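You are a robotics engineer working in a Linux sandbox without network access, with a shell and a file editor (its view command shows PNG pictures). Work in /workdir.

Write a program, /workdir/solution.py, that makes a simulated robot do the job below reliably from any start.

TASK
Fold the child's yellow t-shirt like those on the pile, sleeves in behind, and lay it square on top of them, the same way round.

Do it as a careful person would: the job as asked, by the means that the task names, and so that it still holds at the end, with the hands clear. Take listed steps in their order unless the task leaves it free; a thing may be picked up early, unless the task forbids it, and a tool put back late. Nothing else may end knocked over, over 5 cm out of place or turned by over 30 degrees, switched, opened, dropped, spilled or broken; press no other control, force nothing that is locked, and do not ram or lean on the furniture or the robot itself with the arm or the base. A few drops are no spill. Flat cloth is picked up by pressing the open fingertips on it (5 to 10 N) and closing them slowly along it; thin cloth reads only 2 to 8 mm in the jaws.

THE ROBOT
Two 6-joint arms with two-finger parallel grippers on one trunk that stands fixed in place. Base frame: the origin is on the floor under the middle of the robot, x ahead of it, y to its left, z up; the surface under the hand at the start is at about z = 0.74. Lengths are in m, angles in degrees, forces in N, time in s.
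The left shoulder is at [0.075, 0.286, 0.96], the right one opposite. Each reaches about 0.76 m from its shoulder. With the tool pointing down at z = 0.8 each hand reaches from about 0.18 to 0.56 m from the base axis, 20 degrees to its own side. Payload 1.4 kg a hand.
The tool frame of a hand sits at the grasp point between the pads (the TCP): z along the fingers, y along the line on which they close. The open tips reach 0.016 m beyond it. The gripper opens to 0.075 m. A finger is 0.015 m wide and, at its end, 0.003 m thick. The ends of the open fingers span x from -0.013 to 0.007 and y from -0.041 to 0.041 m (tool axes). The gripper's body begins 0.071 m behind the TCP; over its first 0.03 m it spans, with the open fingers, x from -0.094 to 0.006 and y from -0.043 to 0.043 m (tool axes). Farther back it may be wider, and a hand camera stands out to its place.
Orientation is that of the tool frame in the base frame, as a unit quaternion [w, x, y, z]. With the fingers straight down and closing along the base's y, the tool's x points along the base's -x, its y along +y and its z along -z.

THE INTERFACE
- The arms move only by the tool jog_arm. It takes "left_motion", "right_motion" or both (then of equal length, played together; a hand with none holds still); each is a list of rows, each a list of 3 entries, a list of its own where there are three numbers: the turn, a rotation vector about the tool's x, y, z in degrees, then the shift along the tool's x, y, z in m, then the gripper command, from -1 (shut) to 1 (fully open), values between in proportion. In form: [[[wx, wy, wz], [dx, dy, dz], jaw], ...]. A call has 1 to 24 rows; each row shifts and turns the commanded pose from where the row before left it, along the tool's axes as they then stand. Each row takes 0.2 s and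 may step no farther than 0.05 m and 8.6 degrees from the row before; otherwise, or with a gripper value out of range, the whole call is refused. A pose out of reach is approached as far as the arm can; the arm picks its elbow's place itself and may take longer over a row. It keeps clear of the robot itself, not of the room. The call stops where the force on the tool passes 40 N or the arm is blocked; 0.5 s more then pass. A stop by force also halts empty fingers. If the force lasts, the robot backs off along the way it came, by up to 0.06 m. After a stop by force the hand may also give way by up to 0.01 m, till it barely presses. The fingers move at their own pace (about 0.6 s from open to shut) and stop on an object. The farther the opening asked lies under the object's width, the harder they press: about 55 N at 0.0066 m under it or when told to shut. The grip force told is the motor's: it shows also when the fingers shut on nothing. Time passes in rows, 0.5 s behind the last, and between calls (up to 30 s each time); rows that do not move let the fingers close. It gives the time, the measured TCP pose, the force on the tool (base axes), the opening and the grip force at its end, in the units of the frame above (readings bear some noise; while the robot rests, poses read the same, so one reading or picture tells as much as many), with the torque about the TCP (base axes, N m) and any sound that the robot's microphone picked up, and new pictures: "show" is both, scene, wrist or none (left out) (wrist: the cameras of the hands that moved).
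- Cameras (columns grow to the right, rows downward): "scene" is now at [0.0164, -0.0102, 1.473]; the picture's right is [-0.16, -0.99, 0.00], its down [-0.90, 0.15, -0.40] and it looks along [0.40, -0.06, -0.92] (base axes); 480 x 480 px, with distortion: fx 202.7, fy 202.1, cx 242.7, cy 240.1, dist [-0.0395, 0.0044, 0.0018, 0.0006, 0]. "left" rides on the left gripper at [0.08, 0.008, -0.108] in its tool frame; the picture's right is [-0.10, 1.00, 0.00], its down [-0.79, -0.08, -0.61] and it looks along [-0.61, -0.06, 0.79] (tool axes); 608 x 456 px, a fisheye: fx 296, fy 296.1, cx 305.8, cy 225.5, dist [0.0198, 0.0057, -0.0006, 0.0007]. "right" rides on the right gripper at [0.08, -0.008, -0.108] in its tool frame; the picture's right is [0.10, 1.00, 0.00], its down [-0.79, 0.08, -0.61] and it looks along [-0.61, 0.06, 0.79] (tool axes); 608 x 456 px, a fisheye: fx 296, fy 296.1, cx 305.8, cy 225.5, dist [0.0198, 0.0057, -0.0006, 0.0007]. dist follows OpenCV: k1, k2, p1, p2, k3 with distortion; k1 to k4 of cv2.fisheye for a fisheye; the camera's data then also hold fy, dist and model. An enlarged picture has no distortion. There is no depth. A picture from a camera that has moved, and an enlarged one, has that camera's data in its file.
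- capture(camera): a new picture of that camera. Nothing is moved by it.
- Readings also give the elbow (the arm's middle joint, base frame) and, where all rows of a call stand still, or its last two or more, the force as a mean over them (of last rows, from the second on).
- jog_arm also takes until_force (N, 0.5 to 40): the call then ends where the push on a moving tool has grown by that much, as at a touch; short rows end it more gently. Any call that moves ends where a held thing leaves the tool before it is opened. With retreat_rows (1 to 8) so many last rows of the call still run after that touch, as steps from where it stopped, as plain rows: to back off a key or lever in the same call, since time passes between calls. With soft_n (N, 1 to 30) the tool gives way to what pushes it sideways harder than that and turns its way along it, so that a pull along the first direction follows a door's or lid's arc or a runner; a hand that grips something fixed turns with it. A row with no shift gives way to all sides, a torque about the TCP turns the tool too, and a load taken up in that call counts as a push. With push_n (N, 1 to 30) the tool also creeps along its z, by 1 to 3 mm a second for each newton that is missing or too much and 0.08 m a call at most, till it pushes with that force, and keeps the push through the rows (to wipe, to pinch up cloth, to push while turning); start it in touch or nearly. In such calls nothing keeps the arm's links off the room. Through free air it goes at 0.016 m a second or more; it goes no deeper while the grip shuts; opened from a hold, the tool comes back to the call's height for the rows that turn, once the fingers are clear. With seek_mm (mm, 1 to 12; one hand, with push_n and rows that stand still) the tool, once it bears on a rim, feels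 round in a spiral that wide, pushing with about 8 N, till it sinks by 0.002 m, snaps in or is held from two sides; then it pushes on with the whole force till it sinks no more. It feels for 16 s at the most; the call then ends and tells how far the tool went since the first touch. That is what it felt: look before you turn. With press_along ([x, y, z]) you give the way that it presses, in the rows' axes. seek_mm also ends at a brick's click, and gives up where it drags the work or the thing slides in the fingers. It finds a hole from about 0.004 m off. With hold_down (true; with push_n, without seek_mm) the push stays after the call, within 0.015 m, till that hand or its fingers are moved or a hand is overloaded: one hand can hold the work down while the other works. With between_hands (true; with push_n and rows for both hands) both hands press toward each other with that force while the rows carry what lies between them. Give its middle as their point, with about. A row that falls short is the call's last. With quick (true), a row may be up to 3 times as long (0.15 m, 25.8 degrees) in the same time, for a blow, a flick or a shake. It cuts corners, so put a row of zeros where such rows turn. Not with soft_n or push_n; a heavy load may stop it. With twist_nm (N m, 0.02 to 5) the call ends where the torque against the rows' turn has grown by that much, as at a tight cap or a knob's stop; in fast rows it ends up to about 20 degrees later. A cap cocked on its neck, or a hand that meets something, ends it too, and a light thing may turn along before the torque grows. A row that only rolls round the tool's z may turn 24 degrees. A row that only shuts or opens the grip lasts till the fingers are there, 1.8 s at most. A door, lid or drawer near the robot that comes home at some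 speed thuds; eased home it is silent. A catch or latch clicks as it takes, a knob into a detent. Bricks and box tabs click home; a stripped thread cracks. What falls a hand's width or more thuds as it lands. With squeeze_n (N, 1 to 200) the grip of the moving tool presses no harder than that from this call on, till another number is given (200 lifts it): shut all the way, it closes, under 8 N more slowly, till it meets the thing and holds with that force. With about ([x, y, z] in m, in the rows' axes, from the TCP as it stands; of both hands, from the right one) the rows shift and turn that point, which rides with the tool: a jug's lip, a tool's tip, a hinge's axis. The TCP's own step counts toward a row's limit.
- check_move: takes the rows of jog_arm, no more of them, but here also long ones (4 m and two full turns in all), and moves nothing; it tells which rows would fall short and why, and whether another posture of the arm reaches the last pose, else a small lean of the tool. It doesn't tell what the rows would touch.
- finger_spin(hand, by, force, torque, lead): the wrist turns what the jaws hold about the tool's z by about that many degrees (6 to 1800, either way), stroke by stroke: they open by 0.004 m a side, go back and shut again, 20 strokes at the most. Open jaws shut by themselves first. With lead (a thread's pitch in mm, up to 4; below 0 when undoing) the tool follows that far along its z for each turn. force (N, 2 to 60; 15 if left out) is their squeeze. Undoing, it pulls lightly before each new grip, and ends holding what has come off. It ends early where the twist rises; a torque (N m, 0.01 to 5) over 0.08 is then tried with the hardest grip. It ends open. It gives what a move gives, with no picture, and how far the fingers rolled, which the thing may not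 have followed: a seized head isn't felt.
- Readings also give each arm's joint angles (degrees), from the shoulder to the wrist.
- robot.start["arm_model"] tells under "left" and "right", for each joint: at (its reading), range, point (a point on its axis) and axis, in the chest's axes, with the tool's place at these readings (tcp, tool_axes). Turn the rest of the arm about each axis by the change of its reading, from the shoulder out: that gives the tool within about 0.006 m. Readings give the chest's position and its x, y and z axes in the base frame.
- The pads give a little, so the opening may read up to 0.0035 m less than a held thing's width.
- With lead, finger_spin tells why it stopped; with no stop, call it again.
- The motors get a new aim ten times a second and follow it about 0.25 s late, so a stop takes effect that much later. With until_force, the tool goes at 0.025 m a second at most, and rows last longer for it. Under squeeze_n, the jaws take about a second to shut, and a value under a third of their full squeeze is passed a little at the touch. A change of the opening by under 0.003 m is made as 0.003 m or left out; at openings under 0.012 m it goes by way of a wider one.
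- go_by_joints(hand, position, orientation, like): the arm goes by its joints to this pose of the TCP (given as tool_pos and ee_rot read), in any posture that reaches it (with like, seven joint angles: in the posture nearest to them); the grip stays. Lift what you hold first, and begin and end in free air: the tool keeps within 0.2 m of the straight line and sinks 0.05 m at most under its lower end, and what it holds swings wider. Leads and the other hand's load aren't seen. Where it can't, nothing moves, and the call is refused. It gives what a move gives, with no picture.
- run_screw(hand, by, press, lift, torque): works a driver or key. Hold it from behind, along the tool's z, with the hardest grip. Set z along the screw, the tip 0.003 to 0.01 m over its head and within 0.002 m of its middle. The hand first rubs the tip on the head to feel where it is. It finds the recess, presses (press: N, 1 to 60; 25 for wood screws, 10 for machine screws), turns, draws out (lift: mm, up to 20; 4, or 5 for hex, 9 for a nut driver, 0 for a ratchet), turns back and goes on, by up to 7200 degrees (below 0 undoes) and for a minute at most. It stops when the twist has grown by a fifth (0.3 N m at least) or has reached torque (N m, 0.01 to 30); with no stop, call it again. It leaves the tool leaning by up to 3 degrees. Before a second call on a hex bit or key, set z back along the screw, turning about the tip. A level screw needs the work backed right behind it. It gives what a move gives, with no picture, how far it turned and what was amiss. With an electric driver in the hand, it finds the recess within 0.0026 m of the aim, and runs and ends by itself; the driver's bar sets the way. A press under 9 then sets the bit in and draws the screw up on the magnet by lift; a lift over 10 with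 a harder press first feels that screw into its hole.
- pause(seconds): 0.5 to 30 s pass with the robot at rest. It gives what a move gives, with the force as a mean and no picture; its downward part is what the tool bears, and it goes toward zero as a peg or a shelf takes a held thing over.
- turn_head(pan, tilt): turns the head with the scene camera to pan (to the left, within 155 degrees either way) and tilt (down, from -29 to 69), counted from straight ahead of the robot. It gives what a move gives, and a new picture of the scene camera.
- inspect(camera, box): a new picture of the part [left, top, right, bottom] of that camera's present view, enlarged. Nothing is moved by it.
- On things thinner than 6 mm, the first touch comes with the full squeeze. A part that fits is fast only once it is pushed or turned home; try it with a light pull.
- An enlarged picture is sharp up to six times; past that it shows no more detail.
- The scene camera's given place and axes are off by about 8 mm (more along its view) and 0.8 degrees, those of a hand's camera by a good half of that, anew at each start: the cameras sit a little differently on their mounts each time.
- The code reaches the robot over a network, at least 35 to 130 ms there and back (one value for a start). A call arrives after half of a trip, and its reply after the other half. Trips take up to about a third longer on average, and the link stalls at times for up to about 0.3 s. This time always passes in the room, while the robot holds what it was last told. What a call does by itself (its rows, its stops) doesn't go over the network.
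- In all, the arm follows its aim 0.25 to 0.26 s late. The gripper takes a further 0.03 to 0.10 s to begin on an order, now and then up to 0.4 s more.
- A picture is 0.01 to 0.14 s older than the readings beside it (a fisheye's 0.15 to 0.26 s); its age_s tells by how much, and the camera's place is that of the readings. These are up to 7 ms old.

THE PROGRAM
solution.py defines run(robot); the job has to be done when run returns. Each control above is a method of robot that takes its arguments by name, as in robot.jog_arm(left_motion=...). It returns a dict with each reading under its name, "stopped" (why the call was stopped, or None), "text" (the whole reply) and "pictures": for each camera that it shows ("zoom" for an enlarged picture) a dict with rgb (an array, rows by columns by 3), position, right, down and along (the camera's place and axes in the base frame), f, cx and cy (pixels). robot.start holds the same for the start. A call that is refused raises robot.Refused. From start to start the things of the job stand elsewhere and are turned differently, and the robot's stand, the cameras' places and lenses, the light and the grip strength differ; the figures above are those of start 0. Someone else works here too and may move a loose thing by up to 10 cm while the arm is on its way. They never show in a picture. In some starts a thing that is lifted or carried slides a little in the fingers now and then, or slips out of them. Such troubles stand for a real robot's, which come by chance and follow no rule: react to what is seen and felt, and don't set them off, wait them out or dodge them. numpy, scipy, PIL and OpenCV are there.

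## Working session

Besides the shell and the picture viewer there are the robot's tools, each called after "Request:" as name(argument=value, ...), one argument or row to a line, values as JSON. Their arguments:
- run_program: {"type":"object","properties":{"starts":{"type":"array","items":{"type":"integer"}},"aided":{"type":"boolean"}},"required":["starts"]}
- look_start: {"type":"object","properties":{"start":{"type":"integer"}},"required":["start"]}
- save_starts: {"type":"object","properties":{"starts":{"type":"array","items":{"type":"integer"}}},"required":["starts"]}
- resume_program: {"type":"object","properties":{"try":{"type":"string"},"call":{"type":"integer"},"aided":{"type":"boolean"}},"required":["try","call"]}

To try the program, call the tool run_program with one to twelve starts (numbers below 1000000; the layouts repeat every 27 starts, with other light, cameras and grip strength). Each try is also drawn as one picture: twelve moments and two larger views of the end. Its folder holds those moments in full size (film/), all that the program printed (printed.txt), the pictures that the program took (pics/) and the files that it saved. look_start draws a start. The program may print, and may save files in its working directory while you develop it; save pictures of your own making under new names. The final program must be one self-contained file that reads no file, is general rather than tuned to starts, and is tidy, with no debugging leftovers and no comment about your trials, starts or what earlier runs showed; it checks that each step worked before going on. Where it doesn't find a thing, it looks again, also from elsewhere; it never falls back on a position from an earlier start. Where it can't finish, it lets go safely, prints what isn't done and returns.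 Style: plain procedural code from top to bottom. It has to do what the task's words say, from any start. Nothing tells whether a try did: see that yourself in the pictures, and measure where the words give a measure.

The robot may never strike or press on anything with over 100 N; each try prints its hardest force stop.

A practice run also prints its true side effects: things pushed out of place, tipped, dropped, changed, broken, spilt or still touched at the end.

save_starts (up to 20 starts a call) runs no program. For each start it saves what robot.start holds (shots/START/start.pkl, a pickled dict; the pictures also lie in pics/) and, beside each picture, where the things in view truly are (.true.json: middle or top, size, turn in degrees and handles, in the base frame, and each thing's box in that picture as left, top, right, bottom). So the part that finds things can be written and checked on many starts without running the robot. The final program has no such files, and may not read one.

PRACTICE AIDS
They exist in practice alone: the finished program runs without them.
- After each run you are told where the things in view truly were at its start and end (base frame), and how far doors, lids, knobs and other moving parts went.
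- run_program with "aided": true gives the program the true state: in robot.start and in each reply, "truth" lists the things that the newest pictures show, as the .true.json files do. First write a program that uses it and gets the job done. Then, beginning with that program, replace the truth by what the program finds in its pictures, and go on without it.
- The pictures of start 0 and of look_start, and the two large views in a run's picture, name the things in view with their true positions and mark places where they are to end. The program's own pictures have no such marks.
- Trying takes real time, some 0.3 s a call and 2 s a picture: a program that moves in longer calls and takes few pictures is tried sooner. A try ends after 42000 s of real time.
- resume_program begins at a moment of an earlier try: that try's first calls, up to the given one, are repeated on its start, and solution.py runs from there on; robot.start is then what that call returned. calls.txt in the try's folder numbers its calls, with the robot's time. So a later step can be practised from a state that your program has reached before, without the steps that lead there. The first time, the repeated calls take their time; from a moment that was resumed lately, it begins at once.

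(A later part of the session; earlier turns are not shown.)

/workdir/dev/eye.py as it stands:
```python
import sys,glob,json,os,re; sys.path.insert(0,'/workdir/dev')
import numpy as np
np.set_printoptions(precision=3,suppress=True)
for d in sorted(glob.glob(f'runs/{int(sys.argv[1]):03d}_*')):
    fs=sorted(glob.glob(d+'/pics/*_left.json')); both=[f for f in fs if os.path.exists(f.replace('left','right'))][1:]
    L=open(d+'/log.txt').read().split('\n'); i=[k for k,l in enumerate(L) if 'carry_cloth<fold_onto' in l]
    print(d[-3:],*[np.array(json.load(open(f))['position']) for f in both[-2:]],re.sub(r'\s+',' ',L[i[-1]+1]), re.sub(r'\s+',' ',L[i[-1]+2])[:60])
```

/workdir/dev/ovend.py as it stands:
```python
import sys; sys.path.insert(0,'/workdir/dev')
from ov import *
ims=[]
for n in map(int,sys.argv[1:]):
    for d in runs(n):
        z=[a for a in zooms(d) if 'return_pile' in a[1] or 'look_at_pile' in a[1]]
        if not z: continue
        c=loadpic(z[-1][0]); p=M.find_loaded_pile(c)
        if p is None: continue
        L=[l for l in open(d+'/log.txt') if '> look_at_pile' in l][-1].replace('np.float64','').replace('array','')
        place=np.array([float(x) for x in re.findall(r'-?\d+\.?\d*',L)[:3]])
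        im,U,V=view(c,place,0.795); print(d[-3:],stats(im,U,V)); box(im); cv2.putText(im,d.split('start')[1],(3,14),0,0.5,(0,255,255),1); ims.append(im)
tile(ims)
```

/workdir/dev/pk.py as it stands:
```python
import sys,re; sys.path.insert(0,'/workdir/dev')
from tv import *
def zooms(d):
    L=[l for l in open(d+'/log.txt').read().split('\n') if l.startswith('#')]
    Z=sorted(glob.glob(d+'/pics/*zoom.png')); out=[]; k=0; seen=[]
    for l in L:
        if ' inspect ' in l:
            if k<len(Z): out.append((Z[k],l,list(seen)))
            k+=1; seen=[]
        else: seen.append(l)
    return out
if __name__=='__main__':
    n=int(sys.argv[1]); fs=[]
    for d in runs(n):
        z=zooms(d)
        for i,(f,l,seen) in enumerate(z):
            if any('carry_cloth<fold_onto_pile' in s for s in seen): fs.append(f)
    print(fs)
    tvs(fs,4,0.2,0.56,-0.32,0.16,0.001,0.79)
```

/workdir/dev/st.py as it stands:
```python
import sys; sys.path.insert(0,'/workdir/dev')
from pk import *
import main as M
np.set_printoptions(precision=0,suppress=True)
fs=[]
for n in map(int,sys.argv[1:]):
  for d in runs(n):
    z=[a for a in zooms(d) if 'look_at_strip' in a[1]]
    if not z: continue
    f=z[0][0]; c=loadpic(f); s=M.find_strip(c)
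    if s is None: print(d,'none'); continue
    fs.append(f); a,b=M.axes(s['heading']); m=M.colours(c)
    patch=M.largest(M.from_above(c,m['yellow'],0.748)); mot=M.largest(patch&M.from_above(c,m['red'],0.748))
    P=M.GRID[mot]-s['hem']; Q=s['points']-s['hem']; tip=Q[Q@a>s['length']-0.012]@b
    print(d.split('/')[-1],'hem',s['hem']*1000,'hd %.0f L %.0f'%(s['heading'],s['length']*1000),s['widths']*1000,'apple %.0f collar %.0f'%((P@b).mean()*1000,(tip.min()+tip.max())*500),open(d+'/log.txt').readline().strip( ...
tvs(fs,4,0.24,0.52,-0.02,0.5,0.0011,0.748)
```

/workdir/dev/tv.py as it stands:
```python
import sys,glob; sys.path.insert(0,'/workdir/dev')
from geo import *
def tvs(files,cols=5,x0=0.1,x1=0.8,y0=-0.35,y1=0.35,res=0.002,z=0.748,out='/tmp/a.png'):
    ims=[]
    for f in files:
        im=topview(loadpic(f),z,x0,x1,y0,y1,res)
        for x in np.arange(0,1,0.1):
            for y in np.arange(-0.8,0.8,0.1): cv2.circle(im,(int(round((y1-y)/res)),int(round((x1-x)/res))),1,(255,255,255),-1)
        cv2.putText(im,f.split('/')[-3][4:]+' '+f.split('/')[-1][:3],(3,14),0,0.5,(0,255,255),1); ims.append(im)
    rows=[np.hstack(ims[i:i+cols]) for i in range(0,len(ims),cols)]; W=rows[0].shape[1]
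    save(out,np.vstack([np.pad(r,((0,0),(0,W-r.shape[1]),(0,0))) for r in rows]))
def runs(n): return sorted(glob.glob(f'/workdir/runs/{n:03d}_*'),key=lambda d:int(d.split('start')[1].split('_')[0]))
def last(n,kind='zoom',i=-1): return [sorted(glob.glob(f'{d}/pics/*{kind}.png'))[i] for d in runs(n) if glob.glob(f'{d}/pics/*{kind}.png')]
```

Request:
run_program(
  starts=[406,408,410,412,416,417,419,421,423,425,428,431],
)

```text
start 406: the program ran to its end; ended at 393 s after 188 calls; force stops 0; side effects: none; picture: runs/039_start406/film.png
truly, at the start (base frame, m): yellow t-shirt middle [0.452, 0.035, 0.742], its own corners (two of the hem, then the upper outer ends) [[0.225, 0.208, 0.742], [0.216, -0.125, 0.742], [0.559, -0.22, 0.743], [0.574, 0.284, 0.743]], the middle of its top edge [0.655, 0.029, 0.742], 100% lying open; folded teal t-shirt middle [0.369, -0.397, 0.771], turned -93.0 degrees; folded white t-shirt middle [0.379, -0.397, 0.75], turned -96.0 degrees
truly, at the end (base frame, m): yellow t-shirt middle [0.348, -0.387, 0.794], its own corners (two of the hem, then the upper outer ends) [[0.46, -0.35, 0.783], [0.465, -0.409, 0.774], [0.385, -0.352, 0.79], [0.377, -0.446, 0.795]], the middle of its top edge [0.441, -0.387, 0.793], 26% lying open; folded teal t-shirt middle [0.334, -0.405, 0.771], turned -90.0 degrees; folded white t-shirt middle [0.343, -0.402, 0.75], turned -94.0 degrees
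Done: the shirt is folded and lies square on the pile.

start 408: the program ran to its end; ended at 57 s after 29 calls; force stops 0; side effects: none; picture: runs/039_start408/film.png
truly, at the start (base frame, m): yellow t-shirt middle [0.488, -0.017, 0.742], its own corners (two of the hem, then the upper outer ends) [[0.255, 0.147, 0.742], [0.258, -0.186, 0.742], [0.605, -0.268, 0.743], [0.6, 0.237, 0.743]], the middle of its top edge [0.691, -0.015, 0.742], 100% lying open; folded teal t-shirt middle [0.354, -0.462, 0.771], turned -87.0 degrees; folded white t-shirt middle [0.365, -0.457, 0.75], turned -90.0 degrees
truly, at the end (base frame, m): yellow t-shirt middle [0.391, 0.235, 0.749], its own corners (two of the hem, then the upper outer ends) [[0.354, 0.004, 0.742], [0.401, 0.029, 0.742], [0.346, 0.322, 0.741], [0.456, 0.328, 0.745]], the middle of its top edge [0.416, 0.434, 0.743], 44% lying open; folded teal t-shirt middle [0.354, -0.462, 0.771], turned -87.0 degrees; folded white t-shirt middle [0.365, -0.457, 0.75], turned -90.0 degrees
Not done: the shirt isn't folded and isn't on the pile (the sides didn't fold in evenly).

start 410: the program ran to its end; ended at 336 s after 157 calls; force stops 1, the hardest at 49 N; side effects: none; picture: runs/039_start410/film.png
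truly, at the start (base frame, m): yellow t-shirt middle [0.438, -0.012, 0.742], its own corners (two of the hem, then the upper outer ends) [[0.195, 0.137, 0.742], [0.219, -0.195, 0.742], [0.57, -0.256, 0.743], [0.535, 0.247, 0.743]], the middle of its top edge [0.64, 0.002, 0.742], 100% lying open; folded teal t-shirt middle [0.441, -0.393, 0.771], turned -65.0 degrees; folded white t-shirt middle [0.448, -0.387, 0.75], turned -68.0 degrees
truly, at the end (base frame, m): yellow t-shirt middle [0.431, -0.399, 0.795], its own corners (two of the hem, then the upper outer ends) [[0.534, -0.348, 0.792], [0.55, -0.425, 0.788], [0.465, -0.338, 0.79], [0.481, -0.435, 0.802]], the middle of its top edge [0.523, -0.356, 0.795], 26% lying open; folded teal t-shirt middle [0.443, -0.381, 0.771], turned -73.0 degrees
Done: the shirt is folded and lies square on the pile.

start 412: the program ran to its end; ended at 346 s after 156 calls; force stops 0; side effects: none; picture: runs/039_start412/film.png
truly, at the start (base frame, m): yellow t-shirt middle [0.466, -0.05, 0.742], its own corners (two of the hem, then the upper outer ends) [[0.236, 0.118, 0.742], [0.233, -0.214, 0.742], [0.579, -0.303, 0.743], [0.583, 0.201, 0.743]], the middle of its top edge [0.669, -0.052, 0.742], 100% lying open; folded teal t-shirt middle [0.389, -0.471, 0.771], turned -88.0 degrees; folded white t-shirt middle [0.399, -0.467, 0.75], turned -91.0 degrees
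truly, at the end (base frame, m): yellow t-shirt middle [0.359, -0.469, 0.797], its own corners (two of the hem, then the upper outer ends) [[0.461, -0.433, 0.794], [0.462, -0.486, 0.791], [0.401, -0.397, 0.798], [0.383, -0.523, 0.794]], the middle of its top edge [0.466, -0.472, 0.795], 24% lying open; folded teal t-shirt middle [0.372, -0.459, 0.771], turned -86.0 degrees; folded white t-shirt middle [0.38, -0.453, 0.75], turned -88.0 degrees
Done: the shirt is folded and lies square on the pile.

start 416: the program ran to its end; ended at 383 s after 172 calls; force stops 0; side effects: none; picture: runs/039_start416/film.png
truly, at the start (base frame, m): yellow t-shirt middle [0.444, -0.122, 0.742], its own corners (two of the hem, then the upper outer ends) [[0.21, 0.041, 0.742], [0.215, -0.292, 0.742], [0.562, -0.373, 0.743], [0.555, 0.132, 0.743]], the middle of its top edge [0.647, -0.119, 0.742], 100% lying open; folded teal t-shirt middle [0.414, -0.578, 0.771], turned -70.0 degrees; folded white t-shirt middle [0.423, -0.569, 0.75], turned -72.0 degrees
truly, at the end (base frame, m): yellow t-shirt middle [0.397, -0.566, 0.796], its own corners (two of the hem, then the upper outer ends) [[0.493, -0.507, 0.792], [0.522, -0.572, 0.796], [0.447, -0.5, 0.791], [0.422, -0.618, 0.799]], the middle of its top edge [0.495, -0.561, 0.796], 25% lying open; folded teal t-shirt middle [0.4, -0.577, 0.771], turned -84.0 degrees; folded white t-shirt middle [0.416, -0.569, 0.75], turned -82.0 degrees
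Done: the shirt is folded and lies square on the pile.

start 417: the program ran to its end; ended at 324 s after 147 calls; force stops 0; side effects: none; picture: runs/039_start417/film.png
truly, at the start (base frame, m): yellow t-shirt middle [0.419, -0.058, 0.742], its own corners (two of the hem, then the upper outer ends) [[0.202, 0.127, 0.742], [0.175, -0.204, 0.742], [0.513, -0.318, 0.743], [0.554, 0.185, 0.743]], the middle of its top edge [0.621, -0.074, 0.742], 100% lying open; folded teal t-shirt middle [0.321, -0.515, 0.771], turned -104.0 degrees; folded white t-shirt middle [0.331, -0.515, 0.75], turned -106.0 degrees
truly, at the end (base frame, m): yellow t-shirt middle [0.299, -0.493, 0.795], its own corners (two of the hem, then the upper outer ends) [[0.402, -0.514, 0.792], [0.387, -0.552, 0.789], [0.364, -0.433, 0.782], [0.323, -0.544, 0.795]], the middle of its top edge [0.406, -0.494, 0.796], 27% lying open; folded teal t-shirt middle [0.313, -0.496, 0.771], turned -104.0 degrees; folded white t-shirt middle [0.317, -0.504, 0.75], turned -103.0 degrees
Done: the shirt is folded and lies square on the pile.

start 419: the program ran to its end; ended at 313 s after 142 calls; force stops 0; side effects: none; picture: runs/039_start419/film.png
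truly, at the start (base frame, m): yellow t-shirt middle [0.443, 0.071, 0.742], its own corners (two of the hem, then the upper outer ends) [[0.217, 0.244, 0.742], [0.207, -0.089, 0.742], [0.55, -0.185, 0.743], [0.565, 0.319, 0.743]], the middle of its top edge [0.646, 0.065, 0.742], 100% lying open; folded teal t-shirt middle [0.434, -0.3, 0.771], turned -87.0 degrees; folded white t-shirt middle [0.445, -0.294, 0.75], turned -90.0 degrees
truly, at the end (base frame, m): yellow t-shirt middle [0.424, -0.299, 0.795], its own corners (two of the hem, then the upper outer ends) [[0.511, -0.23, 0.789], [0.523, -0.292, 0.792], [0.461, -0.242, 0.791], [0.479, -0.331, 0.795]], the middle of its top edge [0.528, -0.269, 0.788], 27% lying open
Done: the shirt is folded and lies square on the pile.

start 421: the program ran to its end; ended at 377 s after 167 calls; force stops 0; side effects: none; picture: runs/039_start421/film.png
truly, at the start (base frame, m): yellow t-shirt middle [0.496, -0.105, 0.742], its own corners (two of the hem, then the upper outer ends) [[0.265, 0.063, 0.742], [0.264, -0.27, 0.742], [0.609, -0.358, 0.743], [0.612, 0.147, 0.743]], the middle of its top edge [0.699, -0.106, 0.742], 100% lying open; folded teal t-shirt middle [0.443, -0.538, 0.771], turned -94.0 degrees; folded white t-shirt middle [0.453, -0.539, 0.75], turned -97.0 degrees
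truly, at the end (base frame, m): yellow t-shirt middle [0.418, -0.529, 0.797], its own corners (two of the hem, then the upper outer ends) [[0.5, -0.475, 0.784], [0.51, -0.545, 0.786], [0.471, -0.461, 0.794], [0.424, -0.578, 0.795]], the middle of its top edge [0.533, -0.56, 0.784], 27% lying open; folded teal t-shirt middle [0.425, -0.527, 0.771], turned -93.0 degrees; folded white t-shirt middle [0.432, -0.528, 0.75], turned -93.0 degrees
Done: the shirt is folded and lies square on the pile.

start 423: the program ran to its end; ended at 327 s after 147 calls; force stops 0; side effects: none; picture: runs/039_start423/film.png
truly, at the start (base frame, m): yellow t-shirt middle [0.512, -0.112, 0.742], its own corners (two of the hem, then the upper outer ends) [[0.287, 0.063, 0.742], [0.275, -0.27, 0.742], [0.617, -0.369, 0.743], [0.636, 0.136, 0.743]], the middle of its top edge [0.715, -0.12, 0.742], 100% lying open
truly, at the end (base frame, m): yellow t-shirt middle [0.512, -0.513, 0.795], its own corners (two of the hem, then the upper outer ends) [[0.613, -0.523, 0.788], [0.593, -0.582, 0.786], [0.591, -0.467, 0.788], [0.525, -0.56, 0.803]], the middle of its top edge [0.619, -0.531, 0.791], 27% lying open; folded teal t-shirt middle [0.515, -0.5, 0.771], turned -99.0 degrees
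Done: the shirt is folded and lies square on the pile.

start 425: the program ran to its end; ended at 408 s after 192 calls; force stops 0; side effects: none; picture: runs/039_start425/film.png
truly, at the start (base frame, m): yellow t-shirt middle [0.436, -0.069, 0.742], its own corners (two of the hem, then the upper outer ends) [[0.205, 0.098, 0.742], [0.204, -0.235, 0.742], [0.55, -0.322, 0.743], [0.552, 0.183, 0.743]], the middle of its top edge [0.639, -0.07, 0.742], 100% lying open; folded teal t-shirt middle [0.367, -0.455, 0.771], turned -95.0 degrees; folded white t-shirt middle [0.377, -0.457, 0.75], turned -98.0 degrees
truly, at the end (base frame, m): yellow t-shirt middle [0.347, -0.455, 0.795], its own corners (two of the hem, then the upper outer ends) [[0.449, -0.443, 0.793], [0.441, -0.477, 0.791], [0.419, -0.425, 0.793], [0.385, -0.515, 0.795]], the middle of its top edge [0.454, -0.473, 0.788], 26% lying open; folded teal t-shirt middle [0.347, -0.445, 0.771], turned -93.0 degrees; folded white t-shirt middle [0.352, -0.447, 0.75], turned -96.0 degrees
Done: the shirt is folded and lies square on the pile.

start 428: the program ran to its end; ended at 238 s after 107 calls; force stops 0; side effects: none; picture: runs/039_start428/film.png
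truly, at the start (base frame, m): yellow t-shirt middle [0.484, 0.096, 0.742], its own corners (two of the hem, then the upper outer ends) [[0.258, 0.27, 0.742], [0.247, -0.062, 0.742], [0.59, -0.16, 0.743], [0.607, 0.344, 0.743]], the middle of its top edge [0.687, 0.089, 0.742], 100% lying open; folded teal t-shirt middle [0.366, -0.262, 0.771], turned -80.0 degrees; folded white t-shirt middle [0.377, -0.25, 0.75], turned -83.0 degrees
truly, at the end (base frame, m): yellow t-shirt middle [0.388, -0.282, 0.792], its own corners (two of the hem, then the upper outer ends) [[0.474, -0.26, 0.772], [0.469, -0.354, 0.762], [0.426, -0.254, 0.791], [0.447, -0.344, 0.789]], the middle of its top edge [0.485, -0.277, 0.763], 26% lying open; folded teal t-shirt middle [0.346, -0.255, 0.771], turned -90.0 degrees
Not done: the shirt is on the pile, but an edge is 3.3 cm off.

start 431: the program ran to its end; ended at 399 s after 179 calls; force stops 0; side effects: none; picture: runs/039_start431/film.png
truly, at the start (base frame, m): yellow t-shirt middle [0.416, -0.076, 0.742], its own corners (two of the hem, then the upper outer ends) [[0.183, 0.088, 0.742], [0.186, -0.245, 0.742], [0.533, -0.327, 0.743], [0.528, 0.178, 0.743]], the middle of its top edge [0.619, -0.074, 0.742], 100% lying open; folded teal t-shirt middle [0.474, -0.469, 0.771], turned -115.0 degrees; folded white t-shirt middle [0.482, -0.465, 0.75], turned -118.0 degrees
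truly, at the end (base frame, m): yellow t-shirt middle [0.441, -0.458, 0.795], its own corners (two of the hem, then the upper outer ends) [[0.548, -0.465, 0.792], [0.543, -0.528, 0.783], [0.504, -0.408, 0.79], [0.452, -0.521, 0.796]], the middle of its top edge [0.539, -0.484, 0.794], 25% lying open; folded teal t-shirt middle [0.445, -0.453, 0.771], turned -109.0 degrees; folded white t-shirt middle [0.451, -0.454, 0.75], turned -111.0 degrees
Done: the shirt is folded and lies square on the pile.
```

```bash
cd /workdir; python3 dev/st.py 39 | cut -c1-130; cp /tmp/a.png /tmp/st.png; python3 dev/ov.py 39 | sed 's/fold l.r [-0-9]* [-0-9]* //'; cp /tmp/a.png /tmp/ov.png; python3 dev/ovend.py 39 >/dev/null; cp /tmp/a.png /tmp/ovend.png; grep -H "> packet_offset\|> return_pile" runs/039*/log.txt | sed 's/runs.039_start//; s/.log.txt://' | tr -s ' ' | paste - - 
```

```text
039_start406 hem [391. -11.] hd 89 L 430 [180. 178. 170. 162. 162. 156. 156. 148. 146.] apple -5 collar -9 406 None
039_start408 hem [385.  17.] hd 91 L 419 [164. 164. 156. 148. 148.  42. 156. 144. 132.] apple nan collar -16 408 None
039_start410 hem [394.   6.] hd 87 L 427 [154. 160. 160. 158. 154. 152. 156. 147. 142.] apple -10 collar -2 410 None
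039_start412 hem [403.  14.] hd 90 L 446 [182. 176. 164. 160. 158. 154. 176. 156. 142.] apple -17 collar -8 412 None
039_start416 hem [379.   9.] hd 88 L 418 [160. 154. 154. 154. 152. 152. 162. 147. 132.] apple -14 collar -4 416 None
039_start417 hem [397.  -4.] hd 89 L 441 [168. 166. 153. 158. 158. 156. 174. 164. 144.] apple -12 collar -12 417 None
039_start419 hem [394.  10.] hd 90 L 430 [165. 162. 164. 160. 160. 158. 162. 151. 142.] apple -11 collar -7 419 None
039_start421 hem [398.  22.] hd 92 L 409 [176. 170. 154. 154. 156. 150. 154. 156. 136.] apple -12 collar -13 421 None
039_start423 hem [399.   0.] hd 89 L 421 [166. 168. 164. 162. 162. 160. 160. 164. 138.] apple -9 collar -30 423 None
039_start425 hem [415. -12.] hd 91 L 433 [162. 162. 164. 164. 162. 162. 162. 169. 161.] apple -5 collar -3 425 None
039_start428 hem [432. -50.] hd 94 L 425 [164. 184. 175. 170. 168. 167. 166. 161. 163.] apple 13 collar 13 428 None
039_start431 hem [394.   8.] hd 89 L 433 [160. 158. 160. 158. 156. 154. 160. 154. 138.] apple -11 collar -6 431 None
406 strip hd +7 hem u 184 v +7 | u -112..127 v 120..-82 L 239 W 202 sides@fold [ 91. -81.] @sh [117. -79.] apple v -7
410 strip hd +1 hem u 184 v -1 | u -125..95 v 96..-109 L 220 W 205 sides@fold [ 68. -95.] @sh [  95. -104.] apple v -20
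412 strip hd -2 hem u 168 v -14 | u -119..110 v 82..-99 L 229 W 181 sides@fold [ 68. -96.] @sh [ 80. -98.] apple v -28
416 strip hd -1 hem u 191 v -0 | u -109..119 v 107..-94 L 228 W 201 sides@fold [ 77. -80.] @sh [103. -92.] apple v -17
417 strip hd +2 hem u 184 v -8 | u -123..119 v 116..-101 L 242 W 217 sides@fold [ 70. -93.] @sh [114. -98.] apple v -20
419 strip hd -0 hem u 186 v -3 | u -121..116 v 103..-105 L 237 W 208 sides@fold [ 73. -99.] @sh [ 100. -104.] apple v -25
421 strip hd +3 hem u 183 v +5 | u -115..118 v 102..-98 L 233 W 200 sides@fold [ 81. -92.] @sh [101. -98.] apple v -29
423 strip hd -1 hem u 183 v -2 | u -119..120 v 88..-113 L 239 W 201 sides@fold [ 76. -95.] @sh [  85. -112.] apple v -16
425 strip hd +0 hem u 176 v -5 | u -113..123 v 83..-123 L 236 W 206 sides@fold [ 82. -91.] @sh [  82. -121.] apple v -12
428 strip hd +3 hem u 196 v +6 | u -142..117 v 79..-132 L 259 W 211 sides@fold [  78. -118.] @sh [  67. -117.] apple v -5
431 strip hd +0 hem u 168 v -4 | u -116..115 v 100..-94 L 231 W 194 sides@fold [ 72. -88.] @sh [ 99. -93.] apple v -25
406 > packet_offset 0.023	406 > return_pile 0.005
410 > packet_offset 0.019	410 > return_pile 0.007
412 > packet_offset 0.017	412 > return_pile 0.006
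416 > packet_offset 0.013	416 > return_pile 0.011
417 > packet_offset 0.014	417 > return_pile -0.004
419 > packet_offset 0.011	419 > return_pile 0.001
421 > packet_offset 0.006	421 > return_pile 0.005
423 > packet_offset 0.016	423 > return_pile 0.01
425 > packet_offset 0.025	425 > return_pile 0.006
428 > packet_offset 0.033	428 > return_pile -0.004
431 > packet_offset 0.004	431 > return_pile 0.003/workdir/dev/st.py:15: RuntimeWarning: Mean of empty slice.
  print(d.split('/')[-1],'hem',s['hem']*1000,'hd %.0f L %.0f'%(s['heading'],s['length']*1000),s['widths']*1000,'apple %.0f collar %.0f'%((P@b).mean()*1000,(tip.min()+tip.max())*500),open(d+'/log.txt').readline().strip()[8:])
numpy/_core/_methods.py:144: RuntimeWarning: invalid value encountered in scalar divide
  ret = ret.dtype.type(ret / rcount)
```

View /tmp/st.png

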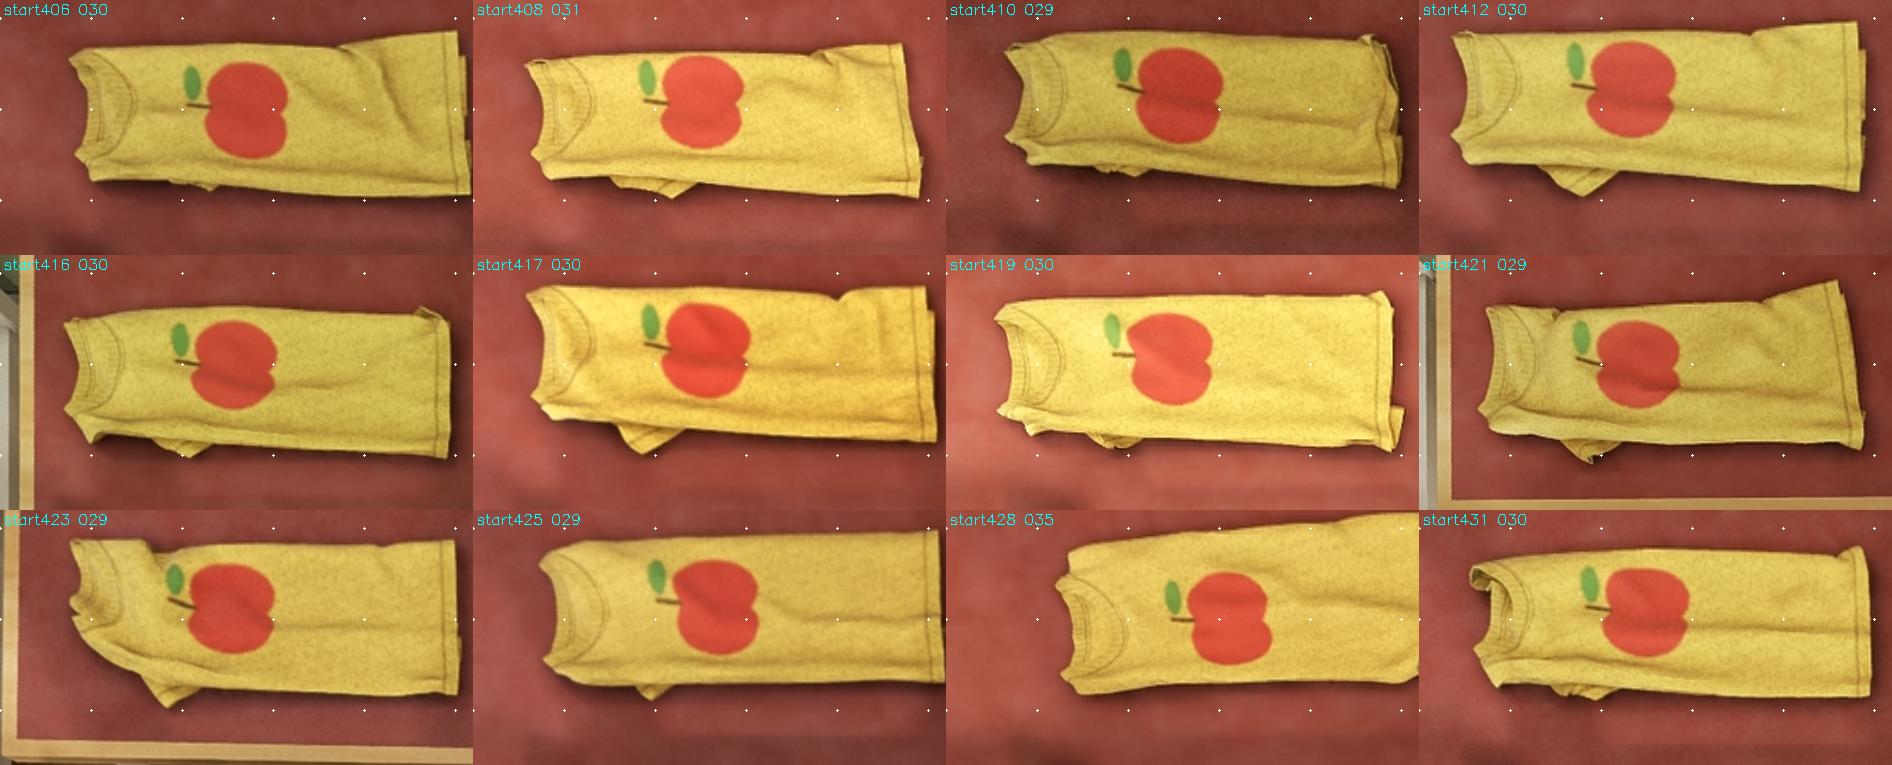

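View /tmp/ov.png

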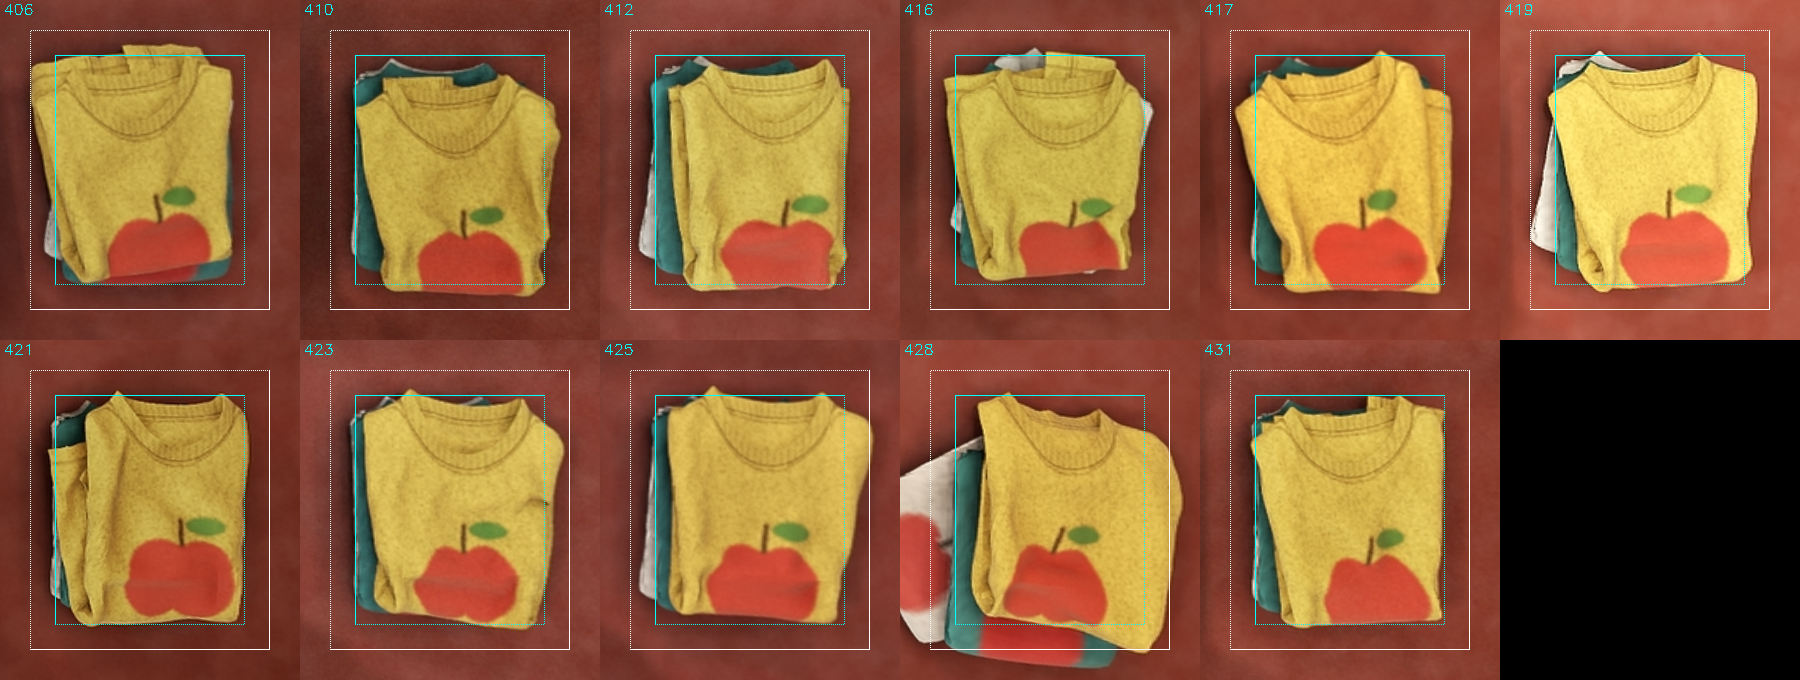

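View /tmp/ovend.png

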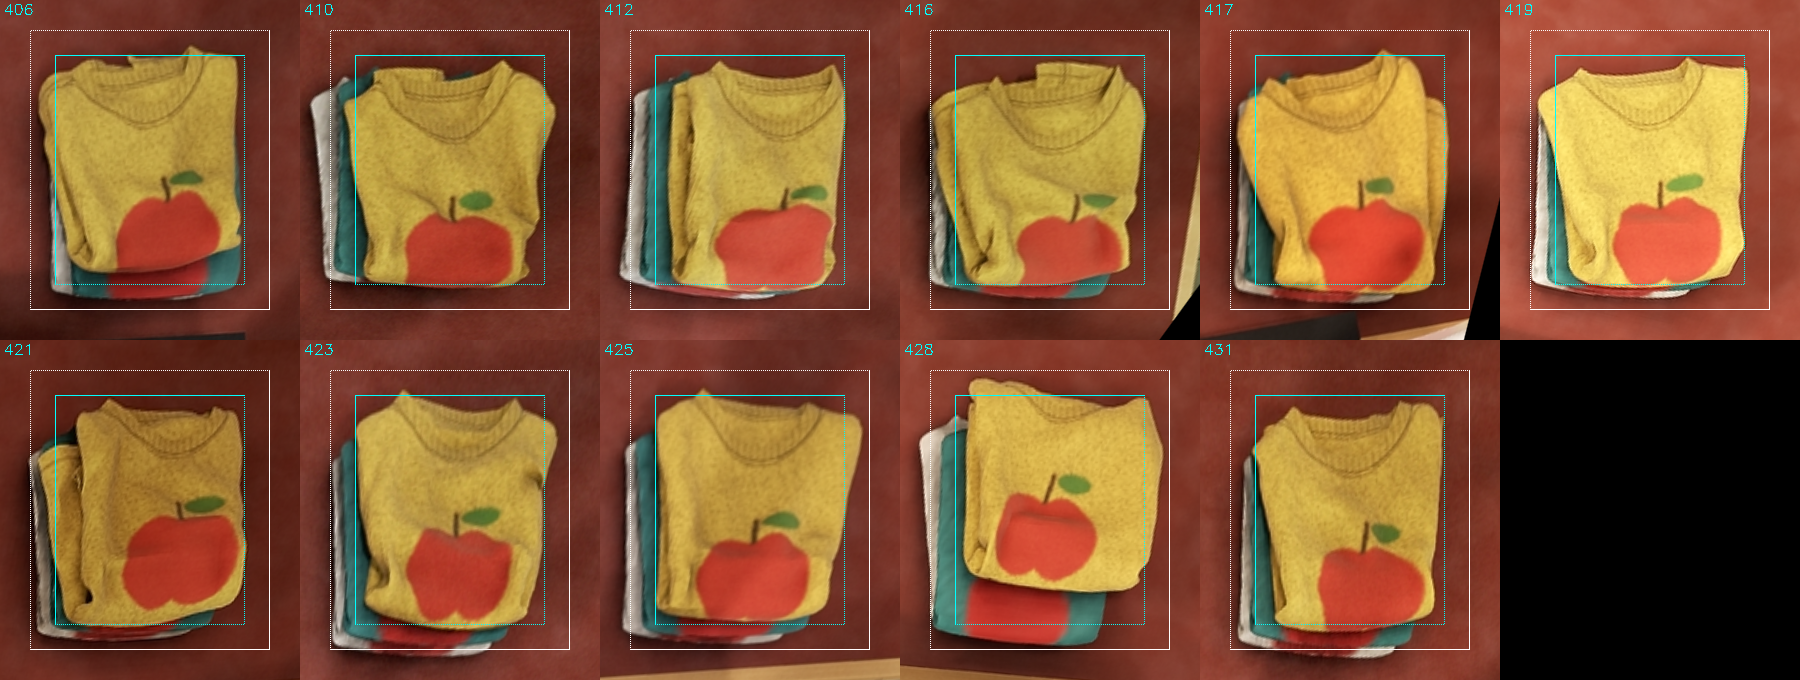

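```bash
cd /workdir/dev; python3 pl.py 39 i o 428 406 410 | cut -c1-200; cd ..; grep -B7 -A8 "STOP=.*[4-9][0-9].* N\|STOP=.*force" runs/039_start410/log.txt | grep -v "^--" | grep -B8 -A8 "40 N\|49" | cut -c1-260 | head -40; cat dev/oseq.py
```

```text
== 406 home  [0.351, -0.402, -4.001 pushes 9 3
  rw(4,-0)@90/-7/8.5+0t+0 [-6. 7. -1] [-0.8 2.4 -1.9] [0.94 0 ] -> [ 0.343 -0.348 29.009] E [-30. 2.] -11.1
  rw(4,-0)@90/-7/2.1+0t+0 [-11. 1. 4] [ 1.7 1.5 -1.4] [0.98 0 ] -> [ 0.325 -0.334 41.498] E [1. 6.] 1.4
  r(-15,36)@0/-5/5.3-0t+0 [-4. 1. 3] [ 1 1.4 -1.6] [0.92 0 ] -> [ 0.353 -0.279 61.669] E [ 8. 13.] 2.4
  rw(4,-0)@0/-3/6.5-4t+0 [-7. 2. -0] [ 1.8 1.3 -1.5] [0.92 0 ] -> [ 0.363 -0.217 86.933] E [-1. 13.] 10.8
  rw(4,-0)@180/3/3.3-3t+0 [-10. -16. 1] [ 1.5 2 -2.5] [0.97 0 ] -> [ 0.362 -0.252 82.662] E [1. 3.] 3.1
  rw(4,-0)@0/5/3.3-3t+0 [-7. 2. 1] [ 1.9 2.3 -2.4] [0.97 0 ] -> [ 0.374 -0.228 75.552] E [-7. -7.] 5.9
  rw(4,-0)@0/-4/3.8-0t+6 [-8. 0. -0] [ 1.2 1.8 -1.5] [0.94 0 ] -> [ 0.372 -0.189 90.443] E [1. 8.] 4.3
  rw(4,-0)@180/3/2.9-1t+2 [-10. -15. 1] [ 0.7 1.5 -2.2] [0.94 0 ] -> [ 0.366 -0.218 82.825] E [-0. -4.] -1.1
  rw(4,-1)@0/-1/2.9-1t+9 [-7. 1. 1] [ 0.6 2.4 -1.7] [0.96 0 ] -> [ 0.374 -0.194 82.679] E [-5. -5.] -1.8
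  rw(10,-0)@180/5/10.7+0t+0 [ -2. -32. -11] [-4 2 -2.8] [1. 0] -> [ 0.308 -0.272 31.022] E [ 2. -12.] -9.9
  rw(10,-0)@270/7/2.9-1t+0 [ -2. -32. -11] [-4 2 -2.8] [1. 0] -> [ 0.316 -0.293 18.651] E [-7. -2.] 2.7
  rw(10,-0)@270/2/11.5+2t+2 [ -2. -32. -11] [-4 2 -2.8] [1. 0] -> [ 0.328 -0.4 -4.034] E [-6. -8.] -5.6
== 410 home  [0.446, -0.391, 24.113 pushes 3 6
  rw(-15,0)@90/-4/13.2+0t+0 [ 7. -2. -7] [-0.7 -2 -0.3] [0.97 0 ] -> [ 0.348 -0.3 71.152] E [6. 7.] 7.8
  rw(4,-0)@0/-1/9.9-2t+0 [ 8. -1. -8] [-1.5 -0.6 -0.5] [0.97 0 ] -> [ 0.377 -0.211 78.886] E [-6. -3.] 2.4
  rw(4,-0)@0/-2/3.8-0t+1 [ 8. 1. -8] [-1.6 -1.3 -0.4] [0.96 0 ] -> [ 0.379 -0.177 85.985] E [-3. 2.] 1.0
  rw(10,-0)@180/5/7.8+0t+0 [ 13. -19. -2] [-0.6 0.8 -1.3] [0.95 0 ] -> [ 0.349 -0.258 57.057] E [ 4. -14.] 0.3
  r(16,36)@0/1/5.3-2t+0 [ 13. -19. -2] [-0.6 0.8 -1.3] [0.95 0 ] -> [ 0.373 -0.223 57.663] E [-11. -1.] 3.5
  hindered rw(10,-0)@0/1/3.3+3t+0 [ 13. -19. -2] [-0.6 0.8 -1.3] [0.95 0 ] STOP#112 short short short short -> [ 0.373 -0.223 57.421] E [-34. -0.] 1.5
  r(10,-37)@270/7/2.1+3t+0 [ 13. -19. -2] [-0.6 0.8 -1.3] [0.95 0 ] -> [ 0.387 -0.237 36.949] E [-1. -3.] -9.4
  rw(10,-0)@270/3/12.3+3t+0 [ 13. -19. -2] [-0.6 0.8 -1.3] [0.95 0 ] -> [ 0.435 -0.358 10.752] E [ 8. -1.] 1.3
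  rw(10,-0)@270/-6/2.9+0t+0 [ 13. -19. -2] [-0.6 0.8 -1.3] [0.95 0 ] -> [ 0.451 -0.393 20.285] E [9. 4.] -3.4
== 428 home  [0.382, -0.274, 10.036 pushes 2 2
  r(4,-38)@270/-6/7.1+0t+0 [ 12. -30. 8] [-1 1.4 -1.6] [0.89 0 ] short -> [ 0.421 -0.33 47.709] E [-0. 11.] 4.9
  rw(4,-0)@0/-6/9.9+0t+0 [33. -1. 8] [3.5 4.1 0.3] [0.9 0 ] -> [ 0.442 -0.246 91.405] E [-7. 16.] 4.0
  r(16,19)@180/6/10.7+0t+0 [ 19. -40. -10] [-6.2 2.4 -0.4] [0.84 0 ] -> [ 0.412 -0.339 44.256] E [-13. -32.] -4.3
  rw(10,-0)@90/7/6.5+5t+0 [ 19. -40. -10] [-6.2 2.4 -0.4] [0.84 0 ] short short -> [ 0.378 -0.284 5.466] E [-1. 5.] -4.0
#30 jog_arm push_pile<slide_pile<bring_pile t=70.7 real=1358
     r p=[ 0.507 -0.477  0.761] e=[-6.  0. -4.] rot=[0. 1. 1.] F=[3.2, -1.6, -1.4] w=75.0
#31 jog_arm push_pile<slide_pile<bring_pile t=73.4 real=1370
     r p=[ 0.508 -0.426  0.766] e=[ 5. -2.  1.] rot=[-1. -1. -1.] F=[2.7, -1.5, 0.1] w=75.0
#32 jog_arm push_pile<slide_pile<bring_pile t=76.5 real=1384
     r p=[ 0.485 -0.368  0.765] e=[-0.  1. -0.] rot=[-0. -0.  0.] F=[3.2, -0.8, -0.1] w=75.0
#33 jog_arm push_pile<slide_pile<bring_pile t=79.3 real=1397
#39 pause reach_over<push_pile<slide_pile t=90.1 real=1423
     l p=[0.149 0.6   1.   ] F=[-0.2, 1.0, -0.1] q=[-72.8, 19.5, 0.0, 77.3, 83.7, 90.8, -2.5] rot=[-0.007, -0.575, 0.818, 0.002]
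     r p=[ 0.319 -0.384  0.884] F=[2.0, 0.0, 0.0] q=[-29.6, 7.5, 0.0, 120.0, 54.8, 85.9, 77.1] rot=[-0.033, 0.802, 0.596, 0.025]
#40 capture hand_error<hand_error<error_over_pile t=None real=1425
   > hand_error ('right', 'ok', (array([ 8., -1., -8.]), array([-1.5, -0.6, -0.5]), array([0.97, 0.  ])))
#41 jog_arm push_pile<slide_pile<bring_pile t=92.2 real=1429
     r p=[ 0.291 -0.452  0.781] e=[-2.  2.  3.] rot=[ 0.  0. -1.] F=[0.5, -0.3, 1.0] w=75.0
#42 jog_arm push_pile<slide_pile<bring_pile t=94.4 real=1433 STOP=stopped in row 7 (right hand): the force on the tool changed by as much as was asked; the commanded pose now lies on the row's line, as far along as the tool got
     r p=[ 0.295 -0.456  0.757] e=[ 2. -2.  2.] rot=[ 0. -1. -0.] F=[0.9, -1.5, 4.7] w=75.0
#43 jog_arm push_pile<slide_pile<bring_pile t=96.1 real=1437
--
#46 jog_arm push_pile<slide_pile<bring_pile t=102.5 real=1460
#51 pause reach_over<push_pile<slide_pile t=113.8 real=1481
     l p=[0.15 0.6  1.  ] F=[1.2, 0.7, 0.7] q=[-72.8, 19.4, 0.0, 77.4, 83.3, 90.4, -2.6] rot=[-0.002, -0.576, 0.818, 0.001]
     r p=[ 0.368 -0.297  0.887] F=[1.2, 0.6, -0.6] q=[-10.1, 12.3, 0.0, 113.5, 55.6, 85.5, 87.7] rot=[-0.034, 0.753, 0.656, 0.024]
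#52 capture hand_error<hand_error<error_over_pile t=None real=1483
   > hand_error ('right', 'ok', (array([ 8.,  1., -8.]), array([-1.6, -1.3, -0.4]), array([0.96, 0.  ])))
#53 jog_arm push_pile<slide_pile<bring_pile t=115.9 real=1487
     r p=[ 0.353 -0.372  0.78 ] e=[-2.  1.  2.] rot=[ 0.  0. -1.] F=[-0.1, 0.3, 1.5] w=75.0
#54 jog_arm push_pile<slide_pile<bring_pile t=118.3 real=1491 STOP=stopped in row 7 (right hand): the force on the tool changed by as much as was asked; the commanded pose now lies on the row's line, as far along as the tool got
     r p=[ 0.357 -0.374  0.756] e=[ 3. -0.  1.] rot=[-0. -1. -0.] F=[-0.9, -0.1, 0.7] w=75.0
#55 jog_arm push_pile<slide_pile<bring_pile t=120.0 real=1493
     r p=[ 0.36  -0.351  0.762] e=[ 1. -1. -2.] rot=[-0. -0.  1.] F=[1.2, -0.6, -1.1] w=75.0
#56 jog_arm push_pile<slide_pile<bring_pile t=122.5 real=1501
     r p=[ 0.379 -0.306  0.767] e=[ 3. -1.  3.] rot=[-1. -1. -0.] F=[-2.3, -0.9, 0.9] w=75.0
#57 jog_arm push_pile<slide_pile<bring_pile t=123.5 real=1504
     r p=[ 0.38  -0.298  0.764] e=[-1. -1. -1.] rot=[-0.  0. -0.] F=[-2.4, -0.7, 1.3] w=75.0
#58 jog_arm push_pile<slide_pile<bring_pile t=124.8 real=1507
#89 jog_arm reach_over<push_pile<slide_pile t=196.6 real=2111
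     r p=[ 0.43  -0.037  0.871] e=[4. 4. 3.] rot=[ 2.  0. -2.] F=[-1.7, -1.7, 0.0] w=75.0
--
#107 jog_arm push_pile<slide_pile<return_pile t=230.8 real=2537
   > find_loaded_pile {'place': [0.373, -0.223, 54.48], 'length': 0.242, 'width': 0.219}
import sys; sys.path.insert(0,'/workdir/dev')
from ov import *
ims=[]
for d in runs(int(sys.argv[1])):
    if d.split('start')[1] not in sys.argv[2:]: continue
    z=[a for a in zooms(d) if 'look_at_pile<' in a[1] or 'look_at_pile' in a[1]]
    T=open(d+'/log.txt').read().replace('np.float64','').replace('array',''); T=T[T.index('fold_onto_pile'):]
    L=[l for l in T.split('\n') if '> look_at_pile' in l]; P=['']+[l.split("'")[1][0]+l.split("'")[3] for l in T.split('\n') if '> push_pile' in l]
    z=z[-len(L):]
    for (f,_,_),l,p in list(zip(z,L,P))[:12]:
        place=np.array([float(x) for x in re.findall(r'-?\d+\.?\d*',l)[:3]])
        im,U,V=view(loadpic(f),place,0.795); cv2.putText(im,d[-3:]+' '+p,(3,14),0,0.5,(0,255,255),1); ims.append(im)
tile(ims)
```

```bash
cd /workdir; sed -n '/^#108 /,/^#118 /p' runs/039_start410/log.txt | cut -c1-230 | uniq | head -36; echo; sed -n '/pinch<take<take_middle/,/stand_aside<fold_onto/p' runs/039_start428/log.txt | cut -c1-200; python3 dev/eye.py 39 2>&1 | cut -c1-150; ls runs/039_start428/pics | grep png | tr '\n' ' '
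```

```text
#108 jog_arm stand_aside<slide_pile<return_pile t=235.5 real=2551
     l p=[0.15  0.599 0.999] e=[-0. -1. -1.] rot=[-0. -0. -1.] F=[0.7, 0.5, -0.2] w=24.8
     r p=[ 0.149 -0.606  1.004] e=[-0. -6.  4.] rot=[-0.  1.  1.] F=[-1.5, 1.3, -1.5] w=0.0
#109 inspect look<search<look_at_pile t=None real=2553
   > find_loaded_pile {'place': [0.373, -0.223, 54.48], 'length': 0.242, 'width': 0.219}
   > look_at_pile (array([ 0.373, -0.223, 57.663]), 'err n,t,deg', array([-11.,  -1.]), np.float64(3.5))
#110 jog_arm reach_over<push_pile<slide_pile t=240.5 real=2568
     r p=[ 0.266 -0.35   0.87 ] e=[-6.  7.  2.] rot=[1. 1. 1.] F=[1.0, -0.4, -0.1] w=74.5
#111 pause reach_over<push_pile<slide_pile t=241.5 real=2570
     l p=[0.15  0.6   0.999] F=[-0.6, -0.4, 0.9] q=[-73.0, 19.2, 0.0, 77.6, 83.3, 89.7, -3.5] rot=[0.001, -0.57, 0.822, -0.003]
     r p=[ 0.268 -0.351  0.87 ] F=[0.6, -0.4, 0.4] q=[-33.8, -7.2, 0.0, 139.8, 48.8, 79.8, 89.3] rot=[-0.053, 0.876, 0.474, 0.072]
#112 jog_arm push_pile<slide_pile<return_pile t=243.5 real=2576 STOP=stopped in row 4 (right hand): the force on the tool passed its limit at 49 N (the readings are from after the stop) (hand on the robot's body); the commanded po
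     r p=[ 0.264 -0.352  0.817] e=[-8.  5. 39.] rot=[ 1.  3. -1.] F=[1.5, 0.2, 5.6] w=74.5
#113 jog_arm push_pile<slide_pile<return_pile t=244.3 real=2579
     r p=[ 0.275 -0.359  0.849] e=[ 3. -1.  0.] rot=[-1. -1. -0.] F=[0.2, 0.7, -0.8] w=74.5
#114 jog_arm push_pile<slide_pile<return_pile t=245.4 real=2582
     r p=[ 0.253 -0.374  0.829] e=[-6.  5. 51.] rot=[1. 1. 0.] F=[0.4, -0.2, 1.5] w=74.5
     TEXT right hand out of reach, approached as far as the arm can: row 3 (row 3: the arm would meet the robot's body; short by 0.025 m and 0.0 degrees)
#115 jog_arm push_pile<slide_pile<return_pile t=246.2 real=2584
     r p=[ 0.253 -0.374  0.828] e=[-5.  5. 49.] rot=[1. 1. 0.] F=[-0.8, 1.2, -0.6] w=74.5
     TEXT right hand out of reach, approached as far as the arm can: row 1 (row 1: the arm would meet the robot's body; short by 0.024 m and 1.0 degrees)
#116 jog_arm push_pile<slide_pile<return_pile t=246.9 real=2586
     r p=[ 0.253 -0.374  0.828] e=[-5.  4. 49.] rot=[1. 1. 0.] F=[-0.2, 0.5, 0.8] w=74.5
     TEXT right hand out of reach, approached as far as the arm can: row 1 (row 1: the arm would meet the robot's body; short by 0.025 m and 1.0 degrees)
#117 jog_arm push_pile<slide_pile<return_pile t=247.7 real=2589
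     r p=[ 0.253 -0.374  0.828] e=[-5.  4. 49.] rot=[1. 1. 0.] F=[-0.5, 0.6, 0.0] w=74.5
     TEXT right hand out of reach, approached as far as the arm can: row 1 (row 1: the arm would meet the robot's body; short by 0.025 m and 1.0 degrees)
#118 jog_arm push_pile<slide_pile<return_pile t=248.5 real=2591

#71 jog_arm pinch<take<take_middle t=157.9 real=1669
     l p=[0.468 0.196 0.769] e=[-3. -1.  1.] rot=[-0.  1. -0.] F=[0.0, 0.2, 0.3] w=49.6
     r p=[0.317 0.207 0.774] e=[-3. -0.  6.] rot=[0. 1. 1.] F=[-0.9, 0.9, 12.9] w=49.6
#72 jog_arm pinch<take<take_middle t=161.5 real=1779
     l p=[0.46  0.192 0.758] e=[ -8.  -4. -11.] rot=[-1.  2.  0.] F=[-5.4, 2.0, 9.8] w=3.4
     r p=[0.326 0.215 0.774] e=[9. 8. 0.] rot=[ 2. -2. -1.] F=[1.6, -0.2, 9.9] w=3.0
#73 jog_arm carry_cloth<fold_onto_pile<fold_onto_pile t=164.8 real=1923
     l p=[ 0.471 -0.054  0.863] e=[-7. -1. -7.] rot=[-0. -1. -1.] F=[-5.4, 1.8, -1.8] w=3.4
     r p=[ 0.346 -0.054  0.852] e=[ 7.  0. -3.] rot=[-1. -1. -0.] F=[3.9, 1.5, -0.6] w=3.0
#74 jog_arm carry_cloth<fold_onto_pile<fold_onto_pile t=167.8 real=2063
     l p=[ 0.474 -0.263  0.858] e=[ 1.  3. -5.] rot=[ 1.  2. -0.] F=[-2.9, 4.2, 2.0] w=3.4
     r p=[ 0.36  -0.286  0.836] e=[-2. -6. -3.] rot=[-1.  1.  1.] F=[-2.4, -0.4, -2.3] w=3.0
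#75 jog_arm carry_cloth<fold_onto_pile<fold_onto_pile t=168.9 real=2120
     l p=[ 0.472 -0.295  0.872] e=[ -3.   4. -14.] rot=[ 3.  1. -0.] F=[-2.0, 3.0, -0.4] w=3.4
     r p=[ 0.367 -0.315  0.825] e=[3. 1. 2.] rot=[ 0. -1.  0.] F=[0.6, -0.8, 2.5] w=3.0
#76 jog_arm set_jaws<fold_onto_pile<fold_onto_pile t=170.1 real=2167
     l p=[ 0.482 -0.299  0.888] e=[10. -4. 15.] rot=[-3. -4.  1.] F=[-1.8, 2.7, 0.2] w=25.3
     r p=[ 0.361 -0.315  0.824] e=[-6.  0. -1.] rot=[ 0.  2. -0.] F=[-1.0, -0.1, 0.1] w=25.0
#77 jog_arm fold_onto_pile<fold_onto_pile t=171.4 real=2212
     l p=[ 0.496 -0.299  0.916] e=[ 2.  0. -8.] rot=[1. 0. 1.] F=[2.8, -4.5, -0.4] w=25.3
     r p=[ 0.349 -0.315  0.901] e=[ 3.  1. -2.] rot=[-0. -1. -0.] F=[0.2, -0.4, -0.2] w=25.0
#78 jog_arm stand_aside<fold_onto_pile<fold_onto_pile t=176.8 real=2229
406 [ 0.457 -0.069  0.861] [ 0.444 -0.112  0.851]  l p=[ 0.421 -0.244 0.85 ] e=[-4. -1. -2.] rot=[-0. 1. -1.] F=[-1.4, 0.4, -0.1] w=3.0  r p=[ 0.314 -
Traceback (most recent call last):
  File "/workdir/dev/eye.py", line 7, in <module>
    print(d[-3:],*[np.array(json.load(open(f))['position']) for f in both[-2:]],re.sub(r'\s+',' ',L[i[-1]+1]), re.sub(r'\s+',' ',L[i[-1]+2])[:60])
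                                                                                                    ~^^^^
IndexError: list index out of range
000_left.png 000_right.png 000_scene.png 001_scene.png 003_zoom.png 007_right.png 020_left.png 035_zoom.png 036_zoom.png 037_zoom.png 041_right.png 054_zoom.png 058_right.png 069_zoom.png 073_right.png 079_left.png 083_zoom.png 088_left.png 089_right.png 092_left.png 092_right.png 094_left.png 094_right.png 095_left.png 095_right.png 101_zoom.png 102_zoom.png 103_zoom.png 119_zoom.png 132_zoom.png 133_zoom.png 
```

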